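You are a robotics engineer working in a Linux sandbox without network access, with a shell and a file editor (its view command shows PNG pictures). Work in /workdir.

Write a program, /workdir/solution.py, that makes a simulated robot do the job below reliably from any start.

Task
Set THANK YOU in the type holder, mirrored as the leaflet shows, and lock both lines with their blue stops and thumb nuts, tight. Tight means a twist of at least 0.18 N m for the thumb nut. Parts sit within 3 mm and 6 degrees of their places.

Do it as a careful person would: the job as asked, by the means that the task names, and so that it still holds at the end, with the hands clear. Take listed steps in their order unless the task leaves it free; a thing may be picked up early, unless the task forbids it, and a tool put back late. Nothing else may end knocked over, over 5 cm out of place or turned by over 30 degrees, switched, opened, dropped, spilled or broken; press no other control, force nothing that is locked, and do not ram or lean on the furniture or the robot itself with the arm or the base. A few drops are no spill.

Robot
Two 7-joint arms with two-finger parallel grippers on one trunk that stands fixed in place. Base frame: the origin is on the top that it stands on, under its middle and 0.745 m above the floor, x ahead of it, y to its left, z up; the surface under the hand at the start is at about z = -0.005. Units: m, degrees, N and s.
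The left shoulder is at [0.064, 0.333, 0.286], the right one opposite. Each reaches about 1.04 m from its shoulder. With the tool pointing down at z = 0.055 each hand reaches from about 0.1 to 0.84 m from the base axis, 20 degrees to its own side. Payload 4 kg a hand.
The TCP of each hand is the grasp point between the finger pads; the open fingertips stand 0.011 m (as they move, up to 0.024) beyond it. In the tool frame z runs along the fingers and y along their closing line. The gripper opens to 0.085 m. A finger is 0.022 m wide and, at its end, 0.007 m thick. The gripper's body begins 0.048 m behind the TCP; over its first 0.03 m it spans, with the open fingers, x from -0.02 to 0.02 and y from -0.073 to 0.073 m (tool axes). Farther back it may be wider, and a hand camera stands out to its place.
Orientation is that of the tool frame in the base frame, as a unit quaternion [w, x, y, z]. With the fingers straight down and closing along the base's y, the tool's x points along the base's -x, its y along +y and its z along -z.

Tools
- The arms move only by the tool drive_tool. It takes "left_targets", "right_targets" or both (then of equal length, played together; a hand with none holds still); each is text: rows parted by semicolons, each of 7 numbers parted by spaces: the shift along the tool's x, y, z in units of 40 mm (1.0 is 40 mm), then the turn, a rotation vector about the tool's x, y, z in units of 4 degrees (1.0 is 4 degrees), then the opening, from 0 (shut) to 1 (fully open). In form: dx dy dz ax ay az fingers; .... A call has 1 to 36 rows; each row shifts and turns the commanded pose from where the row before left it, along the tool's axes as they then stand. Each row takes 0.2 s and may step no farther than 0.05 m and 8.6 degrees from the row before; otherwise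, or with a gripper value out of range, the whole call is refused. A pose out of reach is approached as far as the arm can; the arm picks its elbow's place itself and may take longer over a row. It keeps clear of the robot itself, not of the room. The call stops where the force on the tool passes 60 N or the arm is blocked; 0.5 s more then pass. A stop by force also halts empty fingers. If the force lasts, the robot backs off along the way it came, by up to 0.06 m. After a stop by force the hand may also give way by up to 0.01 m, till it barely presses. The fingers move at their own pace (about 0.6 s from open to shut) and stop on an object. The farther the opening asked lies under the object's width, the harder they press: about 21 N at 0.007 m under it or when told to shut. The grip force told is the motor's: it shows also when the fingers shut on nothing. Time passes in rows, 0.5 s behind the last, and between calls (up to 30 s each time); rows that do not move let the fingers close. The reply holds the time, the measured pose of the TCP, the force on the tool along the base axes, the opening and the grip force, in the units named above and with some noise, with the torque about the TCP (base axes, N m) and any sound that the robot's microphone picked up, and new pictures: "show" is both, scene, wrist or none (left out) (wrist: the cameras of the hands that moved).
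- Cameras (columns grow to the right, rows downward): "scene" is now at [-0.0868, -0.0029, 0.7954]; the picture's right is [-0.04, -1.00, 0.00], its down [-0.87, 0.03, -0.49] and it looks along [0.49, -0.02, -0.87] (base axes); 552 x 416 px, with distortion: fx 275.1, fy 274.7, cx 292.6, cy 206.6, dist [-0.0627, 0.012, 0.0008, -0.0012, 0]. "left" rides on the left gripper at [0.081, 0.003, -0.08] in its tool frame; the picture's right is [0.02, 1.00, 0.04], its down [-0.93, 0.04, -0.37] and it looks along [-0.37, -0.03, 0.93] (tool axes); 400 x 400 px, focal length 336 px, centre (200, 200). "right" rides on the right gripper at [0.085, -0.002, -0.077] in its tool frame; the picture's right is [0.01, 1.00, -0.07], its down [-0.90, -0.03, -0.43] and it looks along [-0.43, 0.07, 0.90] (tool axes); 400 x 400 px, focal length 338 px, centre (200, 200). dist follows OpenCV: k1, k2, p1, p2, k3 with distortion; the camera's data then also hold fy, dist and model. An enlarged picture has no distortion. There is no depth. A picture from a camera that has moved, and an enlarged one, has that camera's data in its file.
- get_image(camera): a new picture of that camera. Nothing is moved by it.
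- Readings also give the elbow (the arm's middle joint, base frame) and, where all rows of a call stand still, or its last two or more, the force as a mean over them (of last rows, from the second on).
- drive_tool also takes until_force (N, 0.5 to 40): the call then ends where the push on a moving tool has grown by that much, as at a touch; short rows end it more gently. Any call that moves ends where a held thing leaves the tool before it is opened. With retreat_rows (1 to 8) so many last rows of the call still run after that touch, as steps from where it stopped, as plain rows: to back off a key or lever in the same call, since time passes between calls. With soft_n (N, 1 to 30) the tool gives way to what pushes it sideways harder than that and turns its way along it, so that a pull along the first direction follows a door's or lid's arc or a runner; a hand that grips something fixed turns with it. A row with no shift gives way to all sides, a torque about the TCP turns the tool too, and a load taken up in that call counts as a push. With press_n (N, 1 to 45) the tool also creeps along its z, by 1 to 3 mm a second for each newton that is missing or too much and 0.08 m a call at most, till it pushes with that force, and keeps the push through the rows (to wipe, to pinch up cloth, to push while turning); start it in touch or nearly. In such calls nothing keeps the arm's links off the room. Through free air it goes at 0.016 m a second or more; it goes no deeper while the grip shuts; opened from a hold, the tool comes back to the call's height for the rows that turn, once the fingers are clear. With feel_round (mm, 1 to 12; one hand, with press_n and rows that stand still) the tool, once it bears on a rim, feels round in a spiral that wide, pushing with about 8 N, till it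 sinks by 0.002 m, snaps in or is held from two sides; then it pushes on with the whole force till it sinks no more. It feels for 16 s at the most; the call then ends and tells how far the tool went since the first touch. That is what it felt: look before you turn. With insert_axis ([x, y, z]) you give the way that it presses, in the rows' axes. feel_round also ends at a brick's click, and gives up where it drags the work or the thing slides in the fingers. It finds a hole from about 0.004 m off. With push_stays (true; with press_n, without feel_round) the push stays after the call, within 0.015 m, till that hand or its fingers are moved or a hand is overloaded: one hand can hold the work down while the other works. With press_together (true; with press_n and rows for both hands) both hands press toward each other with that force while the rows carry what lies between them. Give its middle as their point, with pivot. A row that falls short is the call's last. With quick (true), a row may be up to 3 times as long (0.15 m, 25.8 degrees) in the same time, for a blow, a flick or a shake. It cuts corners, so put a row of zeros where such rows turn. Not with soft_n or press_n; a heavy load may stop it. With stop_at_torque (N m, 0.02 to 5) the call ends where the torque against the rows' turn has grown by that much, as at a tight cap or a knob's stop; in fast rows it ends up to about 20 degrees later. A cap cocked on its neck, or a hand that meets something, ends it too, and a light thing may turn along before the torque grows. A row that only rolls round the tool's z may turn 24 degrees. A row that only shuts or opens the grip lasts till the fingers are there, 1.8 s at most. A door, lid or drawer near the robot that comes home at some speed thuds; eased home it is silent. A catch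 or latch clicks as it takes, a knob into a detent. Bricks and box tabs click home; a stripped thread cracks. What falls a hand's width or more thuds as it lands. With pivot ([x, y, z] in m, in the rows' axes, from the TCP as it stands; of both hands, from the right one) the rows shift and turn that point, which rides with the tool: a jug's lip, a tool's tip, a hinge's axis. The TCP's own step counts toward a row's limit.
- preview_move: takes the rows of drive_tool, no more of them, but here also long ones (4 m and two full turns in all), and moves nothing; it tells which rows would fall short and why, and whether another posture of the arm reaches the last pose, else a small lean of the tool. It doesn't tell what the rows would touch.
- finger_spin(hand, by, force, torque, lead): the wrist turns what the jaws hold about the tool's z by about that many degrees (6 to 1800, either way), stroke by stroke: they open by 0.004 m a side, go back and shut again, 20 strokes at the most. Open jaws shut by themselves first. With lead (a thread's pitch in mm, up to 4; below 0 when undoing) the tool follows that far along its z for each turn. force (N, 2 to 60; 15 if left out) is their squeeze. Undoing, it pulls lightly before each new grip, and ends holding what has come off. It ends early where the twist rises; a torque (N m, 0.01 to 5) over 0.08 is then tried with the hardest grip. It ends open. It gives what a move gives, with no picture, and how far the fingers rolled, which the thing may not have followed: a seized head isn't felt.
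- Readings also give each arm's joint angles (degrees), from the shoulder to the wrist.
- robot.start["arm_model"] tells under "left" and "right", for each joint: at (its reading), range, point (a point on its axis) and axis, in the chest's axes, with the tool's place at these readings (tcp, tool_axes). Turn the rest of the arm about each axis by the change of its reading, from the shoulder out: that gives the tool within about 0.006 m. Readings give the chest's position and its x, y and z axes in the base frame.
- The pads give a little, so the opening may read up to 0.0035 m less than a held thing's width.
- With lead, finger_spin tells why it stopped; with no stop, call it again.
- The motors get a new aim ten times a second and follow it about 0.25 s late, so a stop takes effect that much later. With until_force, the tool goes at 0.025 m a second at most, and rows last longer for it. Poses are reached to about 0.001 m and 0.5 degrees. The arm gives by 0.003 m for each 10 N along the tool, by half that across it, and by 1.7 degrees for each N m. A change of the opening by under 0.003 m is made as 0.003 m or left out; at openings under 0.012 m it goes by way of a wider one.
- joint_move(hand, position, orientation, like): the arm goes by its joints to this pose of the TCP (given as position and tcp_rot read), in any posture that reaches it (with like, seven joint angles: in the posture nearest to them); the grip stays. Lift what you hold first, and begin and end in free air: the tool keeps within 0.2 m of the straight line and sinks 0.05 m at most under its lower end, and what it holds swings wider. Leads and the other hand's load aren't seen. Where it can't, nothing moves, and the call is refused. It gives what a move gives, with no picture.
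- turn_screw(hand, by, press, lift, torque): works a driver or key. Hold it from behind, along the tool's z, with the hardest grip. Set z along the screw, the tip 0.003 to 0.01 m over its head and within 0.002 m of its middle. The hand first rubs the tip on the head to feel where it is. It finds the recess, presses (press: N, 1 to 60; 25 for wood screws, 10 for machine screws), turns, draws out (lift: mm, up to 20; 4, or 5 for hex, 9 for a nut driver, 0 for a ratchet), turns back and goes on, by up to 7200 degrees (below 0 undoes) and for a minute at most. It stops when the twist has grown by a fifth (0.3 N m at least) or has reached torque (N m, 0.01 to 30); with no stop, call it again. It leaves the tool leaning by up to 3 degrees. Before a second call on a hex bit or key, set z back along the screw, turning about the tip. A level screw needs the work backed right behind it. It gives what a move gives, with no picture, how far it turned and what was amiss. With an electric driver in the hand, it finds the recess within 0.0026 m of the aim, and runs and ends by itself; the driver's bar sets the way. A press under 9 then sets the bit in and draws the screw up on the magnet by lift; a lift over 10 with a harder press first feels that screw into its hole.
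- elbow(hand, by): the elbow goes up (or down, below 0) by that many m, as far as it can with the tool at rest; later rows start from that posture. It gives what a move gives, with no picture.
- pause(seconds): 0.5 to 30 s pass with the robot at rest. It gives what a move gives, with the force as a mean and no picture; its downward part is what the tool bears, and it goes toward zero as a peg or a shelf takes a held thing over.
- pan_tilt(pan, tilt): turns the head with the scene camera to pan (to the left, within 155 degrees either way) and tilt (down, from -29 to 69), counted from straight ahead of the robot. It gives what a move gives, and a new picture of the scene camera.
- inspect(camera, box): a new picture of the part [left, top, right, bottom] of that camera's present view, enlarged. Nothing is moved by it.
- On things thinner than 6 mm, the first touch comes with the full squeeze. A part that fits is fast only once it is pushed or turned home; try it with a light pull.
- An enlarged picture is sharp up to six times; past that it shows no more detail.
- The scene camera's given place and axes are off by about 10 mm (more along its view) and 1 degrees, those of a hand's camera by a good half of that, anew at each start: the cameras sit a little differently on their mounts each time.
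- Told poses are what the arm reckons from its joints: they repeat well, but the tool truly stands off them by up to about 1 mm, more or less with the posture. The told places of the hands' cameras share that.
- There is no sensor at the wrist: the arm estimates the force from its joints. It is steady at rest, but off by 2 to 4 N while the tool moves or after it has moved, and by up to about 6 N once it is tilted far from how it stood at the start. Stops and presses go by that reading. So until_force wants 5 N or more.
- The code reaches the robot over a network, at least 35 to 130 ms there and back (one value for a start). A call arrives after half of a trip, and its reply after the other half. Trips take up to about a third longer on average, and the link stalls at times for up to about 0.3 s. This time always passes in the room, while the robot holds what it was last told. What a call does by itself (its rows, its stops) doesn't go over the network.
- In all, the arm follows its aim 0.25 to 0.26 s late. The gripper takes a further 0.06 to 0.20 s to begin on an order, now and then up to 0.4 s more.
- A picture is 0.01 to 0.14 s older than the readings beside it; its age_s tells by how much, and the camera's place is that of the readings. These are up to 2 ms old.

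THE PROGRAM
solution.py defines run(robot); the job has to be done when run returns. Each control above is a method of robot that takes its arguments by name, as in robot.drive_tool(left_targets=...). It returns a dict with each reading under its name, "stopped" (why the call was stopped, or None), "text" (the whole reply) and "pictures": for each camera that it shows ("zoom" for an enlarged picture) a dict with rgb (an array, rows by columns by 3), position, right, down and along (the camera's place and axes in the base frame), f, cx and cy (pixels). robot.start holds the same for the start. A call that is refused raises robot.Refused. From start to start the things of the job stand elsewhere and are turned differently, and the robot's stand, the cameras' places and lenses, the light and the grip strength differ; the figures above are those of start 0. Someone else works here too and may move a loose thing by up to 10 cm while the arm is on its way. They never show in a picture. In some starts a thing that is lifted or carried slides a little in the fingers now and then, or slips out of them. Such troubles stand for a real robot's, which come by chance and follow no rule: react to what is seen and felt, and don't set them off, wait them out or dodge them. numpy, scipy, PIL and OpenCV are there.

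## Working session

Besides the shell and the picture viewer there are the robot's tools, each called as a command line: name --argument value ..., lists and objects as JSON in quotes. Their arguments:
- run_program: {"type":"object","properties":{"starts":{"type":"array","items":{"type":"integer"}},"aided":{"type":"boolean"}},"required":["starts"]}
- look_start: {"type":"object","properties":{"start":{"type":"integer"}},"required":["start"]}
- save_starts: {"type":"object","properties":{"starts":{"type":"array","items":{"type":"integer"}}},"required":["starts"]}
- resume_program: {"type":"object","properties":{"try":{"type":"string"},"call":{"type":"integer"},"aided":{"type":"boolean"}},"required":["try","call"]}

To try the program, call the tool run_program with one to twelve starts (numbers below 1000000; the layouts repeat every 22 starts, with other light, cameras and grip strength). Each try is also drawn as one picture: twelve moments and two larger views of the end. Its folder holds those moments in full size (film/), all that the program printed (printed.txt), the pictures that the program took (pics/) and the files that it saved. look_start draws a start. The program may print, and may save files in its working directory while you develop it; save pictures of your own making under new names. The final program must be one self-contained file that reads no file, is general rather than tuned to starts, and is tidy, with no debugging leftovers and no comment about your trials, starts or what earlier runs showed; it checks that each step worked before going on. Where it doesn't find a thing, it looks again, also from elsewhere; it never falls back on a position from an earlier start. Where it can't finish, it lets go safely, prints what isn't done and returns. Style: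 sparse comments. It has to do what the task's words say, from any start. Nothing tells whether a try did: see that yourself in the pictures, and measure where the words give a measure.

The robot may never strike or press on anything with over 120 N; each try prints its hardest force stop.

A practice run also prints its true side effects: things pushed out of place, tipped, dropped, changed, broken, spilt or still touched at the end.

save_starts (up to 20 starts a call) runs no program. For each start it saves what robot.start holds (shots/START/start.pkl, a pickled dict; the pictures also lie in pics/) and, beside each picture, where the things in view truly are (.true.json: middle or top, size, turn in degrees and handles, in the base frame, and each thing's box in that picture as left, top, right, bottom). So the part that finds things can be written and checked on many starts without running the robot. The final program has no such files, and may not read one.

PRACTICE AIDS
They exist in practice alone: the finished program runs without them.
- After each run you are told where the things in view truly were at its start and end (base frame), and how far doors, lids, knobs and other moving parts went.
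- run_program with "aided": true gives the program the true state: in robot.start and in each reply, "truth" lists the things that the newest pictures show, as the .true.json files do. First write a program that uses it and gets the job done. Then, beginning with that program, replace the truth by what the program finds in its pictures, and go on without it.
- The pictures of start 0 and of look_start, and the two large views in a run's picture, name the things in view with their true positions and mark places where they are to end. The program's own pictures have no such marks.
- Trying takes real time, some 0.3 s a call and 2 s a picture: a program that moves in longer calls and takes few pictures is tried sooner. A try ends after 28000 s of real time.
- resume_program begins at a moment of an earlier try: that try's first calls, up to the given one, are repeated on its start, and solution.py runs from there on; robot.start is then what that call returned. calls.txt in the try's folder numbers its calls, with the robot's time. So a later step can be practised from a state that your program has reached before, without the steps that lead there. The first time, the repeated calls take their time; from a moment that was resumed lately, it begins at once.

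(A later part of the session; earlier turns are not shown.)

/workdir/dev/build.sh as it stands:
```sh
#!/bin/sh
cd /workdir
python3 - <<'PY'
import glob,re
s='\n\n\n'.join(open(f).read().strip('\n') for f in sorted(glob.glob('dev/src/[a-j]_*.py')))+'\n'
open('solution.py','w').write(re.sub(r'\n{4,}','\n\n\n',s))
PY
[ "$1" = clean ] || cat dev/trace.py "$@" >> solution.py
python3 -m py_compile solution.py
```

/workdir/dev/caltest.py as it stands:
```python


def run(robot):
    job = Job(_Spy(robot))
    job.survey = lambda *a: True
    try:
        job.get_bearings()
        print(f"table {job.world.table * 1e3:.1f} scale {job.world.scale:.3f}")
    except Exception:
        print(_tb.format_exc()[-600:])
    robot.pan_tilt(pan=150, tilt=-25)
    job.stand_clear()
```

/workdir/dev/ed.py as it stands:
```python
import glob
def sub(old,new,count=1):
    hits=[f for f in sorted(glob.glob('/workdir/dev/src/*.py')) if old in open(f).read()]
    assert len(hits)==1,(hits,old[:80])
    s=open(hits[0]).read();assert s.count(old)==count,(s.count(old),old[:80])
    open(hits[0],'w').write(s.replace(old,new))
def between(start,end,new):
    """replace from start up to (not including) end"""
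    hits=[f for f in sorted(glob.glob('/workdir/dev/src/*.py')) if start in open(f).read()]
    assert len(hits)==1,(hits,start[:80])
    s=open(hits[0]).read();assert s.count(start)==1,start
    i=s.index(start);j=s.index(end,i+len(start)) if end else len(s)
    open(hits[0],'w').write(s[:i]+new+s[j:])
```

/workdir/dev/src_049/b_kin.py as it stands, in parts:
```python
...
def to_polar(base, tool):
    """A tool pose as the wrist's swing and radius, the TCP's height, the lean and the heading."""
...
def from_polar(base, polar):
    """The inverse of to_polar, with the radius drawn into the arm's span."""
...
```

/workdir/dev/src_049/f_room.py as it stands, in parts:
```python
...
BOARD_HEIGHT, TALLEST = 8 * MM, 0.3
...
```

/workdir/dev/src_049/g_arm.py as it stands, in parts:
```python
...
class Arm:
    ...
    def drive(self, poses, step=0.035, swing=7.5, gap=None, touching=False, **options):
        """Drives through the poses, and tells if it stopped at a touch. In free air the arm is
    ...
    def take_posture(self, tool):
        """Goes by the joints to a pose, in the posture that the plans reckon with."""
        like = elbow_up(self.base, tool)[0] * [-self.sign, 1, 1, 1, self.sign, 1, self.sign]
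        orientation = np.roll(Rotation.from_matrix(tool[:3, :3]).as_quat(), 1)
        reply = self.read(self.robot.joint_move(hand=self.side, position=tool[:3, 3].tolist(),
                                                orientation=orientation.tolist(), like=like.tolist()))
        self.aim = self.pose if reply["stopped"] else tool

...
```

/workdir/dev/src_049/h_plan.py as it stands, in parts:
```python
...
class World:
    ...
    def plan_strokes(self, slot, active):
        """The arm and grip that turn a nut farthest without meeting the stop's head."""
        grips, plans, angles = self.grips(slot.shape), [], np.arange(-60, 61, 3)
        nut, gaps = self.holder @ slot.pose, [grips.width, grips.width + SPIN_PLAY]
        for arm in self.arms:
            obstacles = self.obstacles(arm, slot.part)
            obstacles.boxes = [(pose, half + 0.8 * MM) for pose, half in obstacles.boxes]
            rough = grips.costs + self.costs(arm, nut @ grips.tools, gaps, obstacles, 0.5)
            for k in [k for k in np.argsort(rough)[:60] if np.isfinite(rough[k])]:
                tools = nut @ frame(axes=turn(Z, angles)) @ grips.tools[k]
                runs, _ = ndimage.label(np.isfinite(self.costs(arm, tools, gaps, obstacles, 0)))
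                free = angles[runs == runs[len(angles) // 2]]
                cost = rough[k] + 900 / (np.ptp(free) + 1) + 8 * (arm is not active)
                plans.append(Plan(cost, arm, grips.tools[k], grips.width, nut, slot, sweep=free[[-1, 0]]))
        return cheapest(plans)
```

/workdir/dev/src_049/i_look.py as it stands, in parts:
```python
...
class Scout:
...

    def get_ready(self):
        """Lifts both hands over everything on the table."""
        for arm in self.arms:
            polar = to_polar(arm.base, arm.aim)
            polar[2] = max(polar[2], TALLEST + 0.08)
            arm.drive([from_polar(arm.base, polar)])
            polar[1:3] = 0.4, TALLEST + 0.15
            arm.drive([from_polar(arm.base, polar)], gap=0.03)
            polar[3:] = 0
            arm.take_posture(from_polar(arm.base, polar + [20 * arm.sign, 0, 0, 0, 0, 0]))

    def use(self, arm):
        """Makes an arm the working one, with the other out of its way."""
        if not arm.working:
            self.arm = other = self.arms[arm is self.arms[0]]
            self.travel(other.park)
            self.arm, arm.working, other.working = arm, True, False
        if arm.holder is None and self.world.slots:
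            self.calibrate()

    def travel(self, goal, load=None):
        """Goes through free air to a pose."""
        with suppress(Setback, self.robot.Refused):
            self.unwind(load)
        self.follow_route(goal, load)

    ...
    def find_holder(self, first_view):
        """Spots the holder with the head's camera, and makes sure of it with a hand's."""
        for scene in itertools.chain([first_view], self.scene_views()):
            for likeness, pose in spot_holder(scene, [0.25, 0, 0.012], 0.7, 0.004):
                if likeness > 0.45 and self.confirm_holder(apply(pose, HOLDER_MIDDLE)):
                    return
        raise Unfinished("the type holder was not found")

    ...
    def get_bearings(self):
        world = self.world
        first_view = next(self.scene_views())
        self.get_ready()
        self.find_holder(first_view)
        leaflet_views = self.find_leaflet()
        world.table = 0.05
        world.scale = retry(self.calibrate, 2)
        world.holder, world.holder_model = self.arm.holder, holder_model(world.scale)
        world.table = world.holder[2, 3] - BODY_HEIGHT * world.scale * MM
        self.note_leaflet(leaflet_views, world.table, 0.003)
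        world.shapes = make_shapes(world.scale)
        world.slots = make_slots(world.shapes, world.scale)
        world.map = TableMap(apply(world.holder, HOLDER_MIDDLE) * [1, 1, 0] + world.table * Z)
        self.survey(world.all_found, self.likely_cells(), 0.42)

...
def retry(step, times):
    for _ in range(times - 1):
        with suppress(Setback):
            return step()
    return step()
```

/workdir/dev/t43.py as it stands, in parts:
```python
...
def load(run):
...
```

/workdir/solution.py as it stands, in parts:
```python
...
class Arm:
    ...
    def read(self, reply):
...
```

```bash
cd /workdir && cat > dev/odd.py <<'E'
import pickle,glob,sys,numpy as np
n=0
for f in sorted(glob.glob('shots/*/start.pkl'),key=lambda f:int(f.split('/')[1])):
    k=int(f.split('/')[1])
    if k<int(sys.argv[1]): continue
    s=pickle.load(open(f,'rb'));n+=1
    if set(s['pictures'])!={'scene','left','right'}: print(k,'pictures',list(s['pictures']), s['text'][:200])
    for side in ('left','right'):
        j=np.array(s[side+'_joint angles'])
        if j[1]<0 or abs(j[2])>80 or abs(j[4])>60 or j[5]<0 or abs(j[0])>110 or abs(s[side+'_tcp_rot'][2])<0.999: print(k,side,s[side+'_position'],s[side+'_tcp_rot'],j)
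print(n)
E
python3 dev/odd.py 0; ls -la shots/501 shots/501/pics
```

```text
74 left [0.4274, 0.3365, 0.3073] [0.001, -0.001, 1.0, 0.0] [121.5 -44.5  75.4  98.4  42.8  94.  132.1]
110 left [0.3879, 0.2472, 0.3005] [0.0, 0.0, 1.0, -0.001] [-47.1  30.5 -92.1 100.8  30.8  81.7 129.8]
118 left [0.4206, 0.3451, 0.2954] [-0.001, -0.001, 1.0, -0.001] [118.1 -41.9  78.1 101.   40.7  89.5 135.6]
134 left [0.4536, -0.0742, 0.3486] [0.001, 0.001, 1.0, -0.001] [ 59.6  38.3  34.8  47.9 159.  -98.5 -34.2]
514 left [0.4508, 0.304, 0.2512] [0.0, -0.001, 1.0, 0.0] [-45.8  38.5 -82.5  98.7  39.1  78.5 136.1]
517 left [0.4543, -0.0736, 0.3478] [0.001, 0.0, 1.0, 0.0] [ 59.6  38.4  34.9  48.  159.  -98.4 -34.2]
125
shots/501:
total 1628
drwxr-xr-x   3 agent agent    4096 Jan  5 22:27 .
drwxr-xr-x 127 agent agent    4096 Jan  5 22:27 ..
drwxr-xr-x   2 agent agent    4096 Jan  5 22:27 pics
-rw-r--r--   1 agent agent 1653734 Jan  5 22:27 start.pkl

shots/501/pics:
total 800
drwxr-xr-x 2 agent agent   4096 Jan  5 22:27 .
drwxr-xr-x 3 agent agent   4096 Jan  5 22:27 ..
-rw-r--r-- 1 agent agent    200 Jan  1  1970 000_left.json
-rw-r--r-- 1 agent agent 247581 Jan  1  1970 000_left.png
-rw-r--r-- 1 agent agent    198 Jan  1  1970 000_right.json
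-rw-r--r-- 1 agent agent 203926 Jan  1  1970 000_right.png
-rw-r--r-- 1 agent agent    278 Jan  1  1970 000_scene.json
-rw-r--r-- 1 agent agent 342736 Jan  1  1970 000_scene.png
```

```bash
cd /workdir && cat > dev/e.py <<'E'
from ed import *
between('''    def get_ready(self):''','''    def use(self, arm):''','''    def get_ready(self):
        """Lifts the hand over everything on the table, in the posture that the plans reckon with."""
        arm = self.arm
        polar = to_polar(arm.base, arm.aim)
        polar[2] = max(polar[2], TALLEST + 0.08)
        arm.drive([from_polar(arm.base, polar)])
        polar[1:3] = 0.4, TALLEST + 0.15
        arm.drive([from_polar(arm.base, polar)], gap=0.03)
        tool = from_polar(arm.base, [polar[0] + 20 * arm.sign, *polar[1:3], 0, 0, 0])
        try:
            arm.take_posture(tool)
        except self.robot.Refused:
            self.travel(tool)

''')
sub('''        self.get_ready()
        self.find_holder(first_view)
''','''        for self.arm in self.arms:
            retry(self.get_ready, 3)
        retry(lambda: self.find_holder(first_view), 3)
''')
sub('''        for self.arm in self.arms:
            retry(self.get_ready, 3)
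''','''        for arm in self.arms:
            self.arm = arm
            retry(self.get_ready, 3)
''')
E
python3 dev/e.py && dev/build.sh dev/caltest.py && echo built
```

```text
built
```

run_program --starts '[134,517,514,74]'

```text
start 134: the program ran to its end; ended at 122 s after 43 calls; force stops 0; side effects: none; picture: runs/052_start134/film.png
truly, at the start (base frame, m): letter t type middle [0.478, -0.625, 0.012], turned -6.0 degrees; letter h type middle [0.44, -0.433, 0.001], turned 158.0 degrees; letter a type middle [0.233, -0.521, 0.004], turned 144.0 degrees; letter n type middle [0.529, -0.434, 0.004], turned -30.0 degrees; letter k type middle [0.331, -0.477, 0.004], turned 170.0 degrees; letter y type middle [0.572, -0.415, 0.004], turned 47.0 degrees; letter o type middle [0.452, -0.356, 0.004], turned -142.0 degrees; letter u type middle [0.559, -0.702, 0.004], turned -109.0 degrees; short spacing block middle [0.348, -0.267, 0.002], turned 26.0 degrees; end stop middle [0.254, -0.42, 0.002], turned -159.0 degrees; long spacing block middle [0.469, -0.304, 0.002], turned 43.0 degrees; end stop middle [0.01, -0.162, 0.002], turned 171.0 degrees; thumb nut middle [0.281, -0.228, -0.001], turned 77.0 degrees; type board middle [0.496, -0.575, -0.003], turned -52.0 degrees; leaflet middle [0.563, -0.188, 0.123], turned -48.0 degrees
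truly, at the end (base frame, m): letter h type middle [0.44, -0.433, 0.001], turned 158.0 degrees; letter a type middle [0.233, -0.521, 0.004], turned 144.0 degrees; letter n type middle [0.529, -0.434, 0.004], turned -30.0 degrees; letter k type middle [0.331, -0.477, 0.004], turned 170.0 degrees; letter y type middle [0.572, -0.415, 0.004], turned 47.0 degrees; letter o type middle [0.452, -0.356, 0.004], turned -142.0 degrees; short spacing block middle [0.348, -0.267, 0.002], turned 26.0 degrees; end stop middle [0.254, -0.42, 0.002], turned -159.0 degrees; long spacing block middle [0.469, -0.304, 0.002], turned 43.0 degrees; thumb nut middle [0.281, -0.228, -0.001], turned 77.0 degrees; leaflet middle [0.563, -0.188, 0.123], turned -48.0 degrees; type board middle [0.496, -0.575, -0.003], turned -52.0 degrees
table -7.1 scale 0.992

start 517: the program ran to its end; ended at 108 s after 39 calls; force stops 0; side effects: none; picture: runs/052_start517/film.png
truly, at the start (base frame, m): letter t type middle [0.422, -0.593, 0.012], turned 81.0 degrees; letter h type middle [0.5, -0.541, 0.004], turned 106.0 degrees; letter a type middle [0.385, -0.79, 0.004], turned -1.0 degrees; letter n type middle [0.318, -0.304, 0.004], turned -174.0 degrees; letter k type middle [0.274, -0.706, 0.004], turned 75.0 degrees; letter y type middle [0.218, -0.542, 0.004], turned 5.0 degrees; letter o type middle [0.318, -0.36, 0.004], turned 73.0 degrees; letter u type middle [0.189, -0.611, 0.004], turned 49.0 degrees; short spacing block middle [0.026, -0.264, 0.002], turned 59.0 degrees; end stop middle [0.132, -0.278, 0.002], turned -125.0 degrees; end stop middle [0.052, -0.423, 0.002], turned 165.0 degrees; thumb nut middle [0.27, -0.242, -0.001], turned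 82.0 degrees; leaflet middle [0.487, -0.284, 0.134], turned -56.0 degrees; type board middle [0.379, -0.58, -0.003], turned -59.0 degrees
truly, at the end (base frame, m): letter t type middle [0.422, -0.593, 0.012], turned 81.0 degrees; letter h type middle [0.5, -0.541, 0.004], turned 106.0 degrees; letter n type middle [0.318, -0.304, 0.004], turned -174.0 degrees; letter k type middle [0.274, -0.706, 0.004], turned 75.0 degrees; letter y type middle [0.218, -0.542, 0.004], turned 5.0 degrees; letter o type middle [0.318, -0.36, 0.004], turned 73.0 degrees; letter u type middle [0.189, -0.611, 0.004], turned 49.0 degrees; end stop middle [0.132, -0.278, 0.002], turned -125.0 degrees; long spacing block middle [0.146, -0.46, 0.002], turned 98.0 degrees; thumb nut middle [0.27, -0.242, -0.001], turned 82.0 degrees; thumb nut middle [0.127, -0.537, -0.001], turned 53.0 degrees; leaflet middle [0.487, -0.284, 0.134], turned -56.0 degrees; type board middle [0.379, -0.58, -0.003], turned -59.0 degrees
table -6.8 scale 0.960

start 514: the program ran to its end; ended at 91 s after 37 calls; force stops 0; side effects: none; picture: runs/052_start514/film.png
truly, at the start (base frame, m): letter t type middle [0.71, 0.248, 0.003], turned -17.0 degrees; letter h type middle [0.796, 0.244, 0.003], turned 103.0 degrees; letter a type middle [0.738, 0.285, 0.003], turned 43.0 degrees; letter n type middle [0.434, 0.06, 0.003], turned 108.0 degrees; letter k type middle [0.543, 0.424, 0.011], turned 41.0 degrees; letter o type middle [0.569, 0.166, 0.003], turned 174.0 degrees; letter u type middle [0.604, 0.395, 0.011], turned 15.0 degrees; short spacing block middle [0.34, 0.003, 0.0], turned -88.0 degrees; end stop middle [0.424, -0.069, 0.0], turned 144.0 degrees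; long spacing block middle [0.292, 0.155, 0.0], turned 120.0 degrees; end stop middle [0.507, 0.009, 0.0], turned -167.0 degrees; thumb nut middle [0.32, 0.231, -0.003], turned -122.0 degrees; thumb nut middle [0.509, 0.129, -0.003], turned 83.0 degrees; leaflet middle [0.328, 0.442, 0.115], turned 53.0 degrees; type board middle [0.63, 0.388, -0.005], turned 4.0 degrees
truly, at the end (base frame, m): letter n type middle [0.434, 0.06, 0.003], turned 108.0 degrees; letter o type middle [0.569, 0.166, 0.003], turned 174.0 degrees; short spacing block middle [0.34, 0.003, 0.0], turned -88.0 degrees; long spacing block middle [0.292, 0.155, 0.0], turned 120.0 degrees; thumb nut middle [0.32, 0.231, -0.003], turned -122.0 degrees; thumb nut middle [0.509, 0.129, -0.003], turned 83.0 degrees; leaflet middle [0.328, 0.442, 0.115], turned 53.0 degrees
table -8.9 scale 1.006

start 74: the program ran to its end; ended at 92 s after 37 calls; force stops 0; side effects: none; picture: runs/052_start74/film.png
truly, at the start (base frame, m): letter t type middle [0.71, 0.248, 0.003], turned -17.0 degrees; letter h type middle [0.796, 0.244, 0.003], turned 103.0 degrees; letter a type middle [0.738, 0.285, 0.003], turned 43.0 degrees; letter n type middle [0.434, 0.06, 0.003], turned 108.0 degrees; letter k type middle [0.543, 0.424, 0.011], turned 41.0 degrees; letter y type middle [0.75, 0.499, 0.003], turned 62.0 degrees; letter o type middle [0.569, 0.166, 0.003], turned 174.0 degrees; letter u type middle [0.604, 0.395, 0.011], turned 15.0 degrees; short spacing block middle [0.34, 0.003, 0.0], turned -88.0 degrees; end stop middle [0.424, -0.069, 0.0], turned 144.0 degrees; long spacing block middle [0.292, 0.155, 0.0], turned 120.0 degrees; end stop middle [0.507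, 0.009, 0.0], turned -167.0 degrees; thumb nut middle [0.32, 0.231, -0.003], turned -122.0 degrees; thumb nut middle [0.509, 0.129, -0.003], turned 83.0 degrees; leaflet middle [0.328, 0.442, 0.115], turned 53.0 degrees; type board middle [0.63, 0.388, -0.005], turned 4.0 degrees
truly, at the end (base frame, m): letter n type middle [0.434, 0.06, 0.003], turned 108.0 degrees; letter o type middle [0.569, 0.166, 0.003], turned 174.0 degrees; short spacing block middle [0.34, 0.003, 0.0], turned -88.0 degrees; end stop middle [0.424, -0.069, 0.0], turned 144.0 degrees; long spacing block middle [0.292, 0.155, 0.0], turned 120.0 degrees; end stop middle [0.507, 0.009, 0.0], turned -167.0 degrees; thumb nut middle [0.32, 0.231, -0.003], turned -122.0 degrees; thumb nut middle [0.509, 0.129, -0.003], turned 83.0 degrees; leaflet middle [0.328, 0.442, 0.115], turned 53.0 degrees
table -8.8 scale 1.002
```

```bash
cd /workdir && dev/build.sh clean && for s in 134 517 514 74; do echo == $s; head -16 runs/052_start$s/log.txt | cut -c1-150; done; ls runs | cut -c1-3 | uniq -c | tail -5; awk 'length>110' solution.py | head
```

```text
== 134
[   3      3s] get_ready()
[   4      3s]     REFUSED joint_move it found no way there; nothing moved
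[   4      3s]   take_posture(pose[420.2 156.1 450. ]h-25.8l0.0) !! Refused it found no way there; nothing moved
[   5      8s]   travel(pose[420.2 156.1 450. ]h-25.8l0.0)
[   6     18s]     take_posture(pose[560.6  41.  450. ]h-120.0l60.0) = None j[ 33   2   3 107   0  12  90] 
[   8     24s]     take_posture(pose[328.5 175.  450. ]h-30.0l0.0) = None j[ 32   0   2  80   0 100   0] 
[   9     26s]   < travel = None j[ 28  13   4  66  -1 102   1] 
[  11     30s] get_ready()
[  12     38s]   take_posture(pose[ 321.3 -632.9  450. ]h-49.2l0.0) = None j[-48  13   2  66   0 102   0] 
[  12     38s] find_holder(view)
[  12     38s]   use(right)
[  14     49s]     travel(pose[-76.8 705.9 450. ]h110.0l0.0) = None j[-72  16  58  68 -14 103  14] 
[  14     49s]   look([ 0.338 -0.336  0.012], [0.48, 0.52], 0.04)
[  15     52s]     travel(pose[ 294.9 -332.2  399.3]h-1.3l14.0) = None j[-29 -22 -14 107  -9  81  14] 
[  15     52s]   < look = True  
[  16     52s] find_leaflet()
== 517
[   3      4s] get_ready()
[   4     16s]   take_posture(pose[420.4 156.5 450. ]h-25.7l0.0) = None j[ 23  13  -3  66   1 101  -1] 
[   6     20s] get_ready()
[   7     26s]   take_posture(pose[  45.6 -729.7  450. ]h-92.1l0.0) = None j[-89  13   4  66  -1 102   1] 
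[   7     26s] find_holder(view)
[   7     26s]   use(right)
[   9     38s]     travel(pose[-76.8 705.9 450. ]h110.0l0.0) = None j[-73  16  55  67 -13 103  14] 
[   9     38s]   look([ 0.242 -0.4    0.012], [0.48, 0.52], 0.04)
[  10     42s]     travel(pose[ 290.5 -403.1  386.1]h-20.4l14.0) = None j[-52 -22 -26 108  -5  79   7] 
[  10     42s]   < look = True  
[  11     42s] find_leaflet()
[  11     42s]   look([ 0.3842 -0.1703  0.132 ], [0.5, 0.45, 0.4], [ 0.4658  0.3782 -1.    ], 0.06)
[  13     48s]     travel(pose[ 310.1 -308.   497.1]h-74.2l14.0) = None j[-35 -18 -22  86 -10  97 -63] 
[  13     48s]   < look = True  
[  14     48s]   look([ 0.4472 -0.2479  0.132 ], [0.5, 0.45, 0.4], [ 0.4658  0.3782 -1.    ], 0.06)
[  15     50s]     travel(pose[ 295.1 -371.   477.7]h-107.5l14.0) = None j[-45 -20 -15  91 -12  96 -81] 
== 514
[   3      3s] get_ready()
[   4     12s]   take_posture(pose[444.1 441.6 450. ]h16.2l0.0) = None j[-18  13  -2  66   0 102   0] 
[   6     15s] get_ready()
[   7     24s]   take_posture(pose[ 434.2 -471.3  450. ]h-20.7l0.0) = None j[-19  13   2  66  -1 102   1] 
[   7     24s] find_holder(view)
[   7     24s]   use(left)
[   8     28s]     travel(pose[ -76.8 -705.9  450. ]h-110.0l0.0) = None j[-81  14  42  67 -10 102  10] 
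[   8     28s]   look([0.446 0.212 0.012], [0.48, 0.52], 0.04)
[   9     32s]     travel(pose[375.3 195.7 387. ]h-19.1l28.0) = None j[  6 -14 -23 109   9  60 -16] 
[   9     32s]   < look = True  
[  10     32s] find_leaflet()
[  10     32s]   look([0.2127 0.3552 0.132 ], [0.5, 0.45, 0.4], [-0.3982  0.4488 -1.    ], 0.06)
[  11     34s]     travel(pose[308.3 237.1 449.8]h-29.9l14.0) = None j[  9  -1 -24  83  12 105   0] 
[  11     34s]   < look = True  
[  12     34s]   look([0.2875 0.4215 0.132 ], [0.5, 0.45, 0.4], [-0.3982  0.4488 -1.    ], 0.06)
[  13     36s]     travel(pose[394.6 270.4 488.6]h-37.3l14.0) = None j[  6   9 -20  66  17 111  18] 
== 74
[   3      3s] get_ready()
[   4     11s]   take_posture(pose[433.4 473.4 450. ]h21.0l0.0) = None j[-20  12   2  66  -1 102   1] 
[   6     15s] get_ready()
[   7     24s]   take_posture(pose[ 434.2 -471.3  450. ]h-20.7l0.0) = None j[-19  13   2  66   0 102   1] 
[   7     24s] find_holder(view)
[   7     24s]   use(left)
[   8     29s]     travel(pose[ -76.8 -705.9  450. ]h-110.0l0.0) = None j[-80  14  42  67 -10 102  10] 
[   8     29s]   look([0.418 0.204 0.012], [0.48, 0.52], 0.04)
[   9     32s]     travel(pose[383.5 211.3 399.2]h-19.9l14.0) = None j[  5  -5 -18  96   4  76  -4] 
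[   9     32s]   < look = True  
[  10     32s] find_leaflet()
[  10     32s]   look([0.2136 0.3466 0.132 ], [0.5, 0.45, 0.4], [-0.4001  0.4471 -1.    ], 0.06)
[  11     35s]     travel(pose[265.4 256.2 475.8]h-33.0l14.0) = None j[  9  -7 -22  83  10 110   6] 
[  11     35s]   < look = True  
[  12     35s]   look([0.2881 0.4133 0.132 ], [0.5, 0.45, 0.4], [-0.4001  0.4471 -1.    ], 0.06)
[  13     37s]     travel(pose[339.2 317.6 474.4]h-39.1l14.0) = None j[  4  -2 -13  79  14 106  27] 
      8 046
      6 047
     12 048
     12 049
      4 052
```

```bash
cd /workdir && sed -n 1,30p solution.py; echo ...; grep -n "#" solution.py | grep -v -- "-----"; echo; grep -nE "print\(|open\(|pickle|truth|imwrite|\.save|time\." solution.py; python3 -m pyflakes solution.py 2>&1 | head; python3 - <<'E'
import ast,re
src=open('/workdir/solution.py').read()
t=ast.parse(src)
names=[n.name for n in ast.walk(t) if isinstance(n,(ast.FunctionDef,ast.ClassDef))]
for n in t.body:
    if isinstance(n,ast.Assign):
        names+=[x.id for tg in n.targets for x in ast.walk(tg) if isinstance(x,ast.Name)]
    if isinstance(n,(ast.Import,ast.ImportFrom)):
        names+=[(a.asname or a.name) for a in n.names]
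print('unused:',[n for n in names if len(re.findall(r'\b'+re.escape(n)+r'\b',src))<2])
E
```

```text
"""Sets THANK YOU in the type holder and locks both lines with stops and thumb nuts."""

import copy
import itertools
from collections import Counter
from contextlib import suppress
from dataclasses import dataclass, replace

import cv2
import numpy as np
from scipy import ndimage
from scipy.optimize import least_squares
from scipy.spatial import KDTree
from scipy.spatial.transform import Rotation
from scipy.special import softmax

MM = 0.001
X, Y, Z = np.eye(3)
CUBE = np.array(list(itertools.product((-1, 0, 1), repeat=3)))


# ---------------------------------------------------------------- geometry

def turn(axis, degrees):
    """Rotation matrix, or a stack of them, about an axis."""
    vector = np.multiply.outer(np.radians(degrees), axis)
    return Rotation.from_rotvec(vector).as_matrix()


def frame(position=(0, 0, 0), axes=np.eye(3)):
...
465:        weights = 1 + (strokes[:, 0, 2] > place[2] + 2.5 * MM).astype(np.float32)  # upper edges show best
479:# Its frame lies on its top, between the channels' closed ends; x points away from the studs
480:# and y toward the first line. Sizes are nominal, in mm, and are scaled to what is seen.
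599:# Sizes are nominal, in mm. A part's frame lies in its middle, with the holder's axes when set.
606:# Width and clockwise outline of each letter; outlines that start at x = 0 are mirrored there.
792:    # One picture tells depth poorly; within that doubt, a short and mostly downward slide is likeliest.
916:    # The sheet is ruled into four by two panels under a title.
1965:TWIST = 0.22  # N m: the 0.18 that counts as tight, and a margin for the arm's reading
2283:        # The nut pushes the gripping hand toward its true axis.

2341:        print("THANK YOU is set and both lines are locked.")
2343:        print(f"Stopped because {reason}. Not done: {'; '.join(job.undone())}.")
python3.13: No module named pyflakes
unused: ['__str__']
```

```bash
cd /workdir && cat dev/src/e_holder.py | head -50; sed -n 1,60p dev/src/f_parts.py
```

```text
# ---------------------------------------------------------------- the holder
# Its frame lies on its top, between the channels' closed ends; x points away from the studs
# and y toward the first line. Sizes are nominal, in mm, and are scaled to what is seen.

CHANNEL_Y, CHANNEL_WIDTH, CHANNEL_LENGTH, CHANNEL_DEPTH = (24.5, -24.5), 22.8, 162.7, 7.0
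CHAMFER_WIDTH, CHAMFER_DEPTH = 1.0, 1.8
STUD_X, STUD_TOP = (-131.3, -115.9), 12.2
BODY_X, BODY_Y, BODY_HEIGHT = (-171.15, 8.45), (-49.0, 49.0), 19.0
FLANGE_X, FLANGE_Y = (-185.0, 22.0), (-39.0, 39.0)
LABEL_X, LABEL_Y = (-91.85, -9.85), (-5.85, 5.85)
HOLDER_MIDDLE = np.array([-79 * MM, 0, 0])
USUAL_SCALE = 0.97
PAD = np.array([10.7, 0, 5]) * MM


def outline(xs, ys, z, margin=0):
    xs, ys = np.add(xs, (-margin, margin)), np.add(ys, (-margin, margin))
    return [(xs[i], ys[j], z) for i, j in ((0, 0), (1, 0), (1, 1), (0, 1), (0, 0))]


def holder_model(scale):
    channels = [((-CHANNEL_LENGTH, 0), (y - CHANNEL_WIDTH / 2, y + CHANNEL_WIDTH / 2)) for y in CHANNEL_Y]
    lines = {-1: [outline(*channel, -CHAMFER_DEPTH) for channel in channels],
             0: [outline(*channel, 0, CHAMFER_WIDTH) for channel in channels] + [outline(BODY_X, BODY_Y, 0)],
             1: [outline(LABEL_X, LABEL_Y, 0.2)]}
    inner, outer = channels[0][1] + CHAMFER_WIDTH * np.array([-1, 1])
    walls = [(BODY_X, ys) for ys in ((BODY_Y[0], -outer), (-inner, inner), (outer, BODY_Y[1]))]
    walls += [((BODY_X[0], -CHANNEL_LENGTH - CHAMFER_WIDTH), BODY_Y), ((CHAMFER_WIDTH, BODY_X[1]), BODY_Y)]
    boxes = [box(*wall, (-BODY_HEIGHT, 0)) for wall in walls]
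    boxes += [box(FLANGE_X, FLANGE_Y, (-BODY_HEIGHT, -CHANNEL_DEPTH))]
    boxes += [box((x - 3, x + 3), (y - 3, y + 3), (0, STUD_TOP)) for x, y in zip(STUD_X, CHANNEL_Y)]
    return Model(lines, 2.0, scale, boxes)


def pad_model(gap):
    """The grey strips that the finger pads turn toward the hand's camera, in the tool frame."""
    y, tip = gap / 2 / MM, tip_reach(gap) / MM
    strips = [np.roll(outline(ys, (tip - 36.1, tip - 2), 10.7), 1, 1)
              for ys in ((y + 1.6, y + 6.9), (-y - 6.9, -y - 1.6))]
    return Model({sense: [strip[k:k + 2] for strip in strips for k in (sense, sense + 2)]
                  for sense in (0, 1)}, 0.8, 1.0)


def holder_shades(points):
    """Rough brightness of the holder and the table round it."""
    x, y = points[..., 0] / MM / USUAL_SCALE, abs(points[..., 1]) / MM / USUAL_SCALE
    channel = (-CHANNEL_LENGTH, 0), CHANNEL_Y[0] + CHANNEL_WIDTH * np.array([-0.5, 0.5])
    shade = np.ones(x.shape, np.float32)


# ---------------------------------------------------------------- the parts
# Sizes are nominal, in mm. A part's frame lies in its middle, with the holder's axes when set.

BODY_DEPTH, TYPE_HEIGHT, RELIEF, BLOCK_HEIGHT = 21.5, 22.0, 1.6, 19.0
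STOP_LENGTH, STOP_HEAD, STOP_PLATE, STOP_HOLE = 46.5, 14.1, 8.0, -11.0
NUT_RADIUS, NUT_HEIGHT, LONGEST_THREAD, THREAD_PITCH = 12.35, 12.0, 9.6, 1.0
BLOCK_WIDTHS = {"short spacing block": 10.0, "long spacing block": 26.0}

# Width and clockwise outline of each letter; outlines that start at x = 0 are mirrored there.
LETTERS = {
    "T": (15.2, "0,8 6,8 6,5 1.5,5 1.5,-8 0,-8"),
    "H": (16.6, "0,1.5 4.1,1.5 4.1,7.9 7.1,7.9 7.1,-7.9 4.1,-7.9 4.1,-1.5 0,-1.5"),
    "A": (18.8, "0,8 1.4,8 8.6,-8.1 5.3,-8.1 3.8,-5 0,-5; 0,-2 2.5,-2 0,3.6"),
    "N": (17.4, "7.6,7.9 7.6,-7.9 4.55,-7.9 4.55,3.3 -4.3,-7.9 -7.6,-7.9 -7.6,7.9 -4.55,7.9 "
                "-4.55,-3.3 4.3,7.9 7.6,7.9"),
    "K": (16.2, "7,7.9 7,-7.9 3.9,-7.9 3.9,-3 1.7,-1 -3.6,-8.1 -7.5,-8.1 -0.4,1.2 -7.7,8.1 "
                "-3.1,8.1 3.9,1.3 3.9,7.9 7,7.9"),
    "Y": (18.0, "0,1.5 5,8.1 7.9,8.1 7.9,6.8 1.55,-1.7 1.55,-8 0,-8"),
    "O": (18.4, "0,8.1 3,7.7 5.6,6.45 7.4,4.5 8.1,2.1 8.1,-2.1 7.4,-4.5 5.6,-6.45 3,-7.7 0,-8.1; "
                "0,-5.05 2.2,-4.7 3.7,-4 5,-2.3 5,2.3 3.7,4 2.2,4.7 0,5.05"),
    "U": (17.0, "0,-4.9 1.7,-4.65 3.2,-3.85 4.4,-2.2 4.4,8 7.4,8 7.4,-2.2 6.75,-4.35 5.25,-6.15 "
                "2.8,-7.6 0,-8"),
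}
LINES = (["short spacing block", *"THANK"], ["long spacing block", *"YOU"])
UPRIGHT = np.eye(3)
ON_A_SIDE = [turn(X, 90), turn(Y, 90), turn(X, -90), turn(Y, -90)]


def prism(profile):
    """The edges of a profile (x, z) drawn out to the depth of the type."""
    front, back = ([(x, y, z) for x, z in profile + profile[:1]] for y in (-BODY_DEPTH / 2, BODY_DEPTH / 2))
    return [front, back, *zip(front[1:], back[1:])]


def circle(x, z, radius):
    return turn(Z, np.linspace(0, 360, int(4 * radius) + 1)) @ [radius, 0, z] + x * X


class Shape(Model):
    """A kind of part: also how it can rest, and the turns that leave it looking the same."""

    def __init__(self, name, colour, lines, boxes, rests, symmetries, scale):
        super().__init__(lines, 1.6, scale, boxes)
        self.name, self.colour, self.rests = name, colour, rests
        self.is_block = name in BLOCK_WIDTHS
        self.symmetries = frame(axes=symmetries)
        self.hull = np.concatenate([apply(middle, half * CUBE) for middle, half in self.boxes])
        self.core = np.concatenate([apply(middle, half * CUBE * 0.6) for middle, half in self.boxes])
        self.half = self.hull.max(0)

    def is_upright(self, pose):
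        return np.max(self.symmetries[:, :3, 2] @ pose[2, :3]) > 0.99

    def leanings(self):
        """How it can stand on an edge, propped on something."""
        turns = [tilt @ rest for rest in self.rests
                 for axis in (X, Y) for tilt in turn(axis, [-45, -30, -15, 15, 30, 45])]
        ups = [max(map(tuple, np.round(axes[2] @ self.symmetries[:, :3, :3], 2))) for axes in turns]
```

```bash
cd /workdir && cp solution.py dev/final_053.py && cp -r dev/src dev/src_053 && md5sum solution.py && tail -12 solution.py
```

```text
2b8b90abc0a43bcd4307d7719767e8fc  solution.py
                if not slot.part or slot.shape.name == "nut" and not slot.tight] or ["nothing is set"]


def run(robot):
    job = Job(robot)
    try:
        job.work()
        print("THANK YOU is set and both lines are locked.")
    except Exception as reason:
        print(f"Stopped because {reason}. Not done: {'; '.join(job.undone())}.")
    finally:
        job.stand_clear()
```

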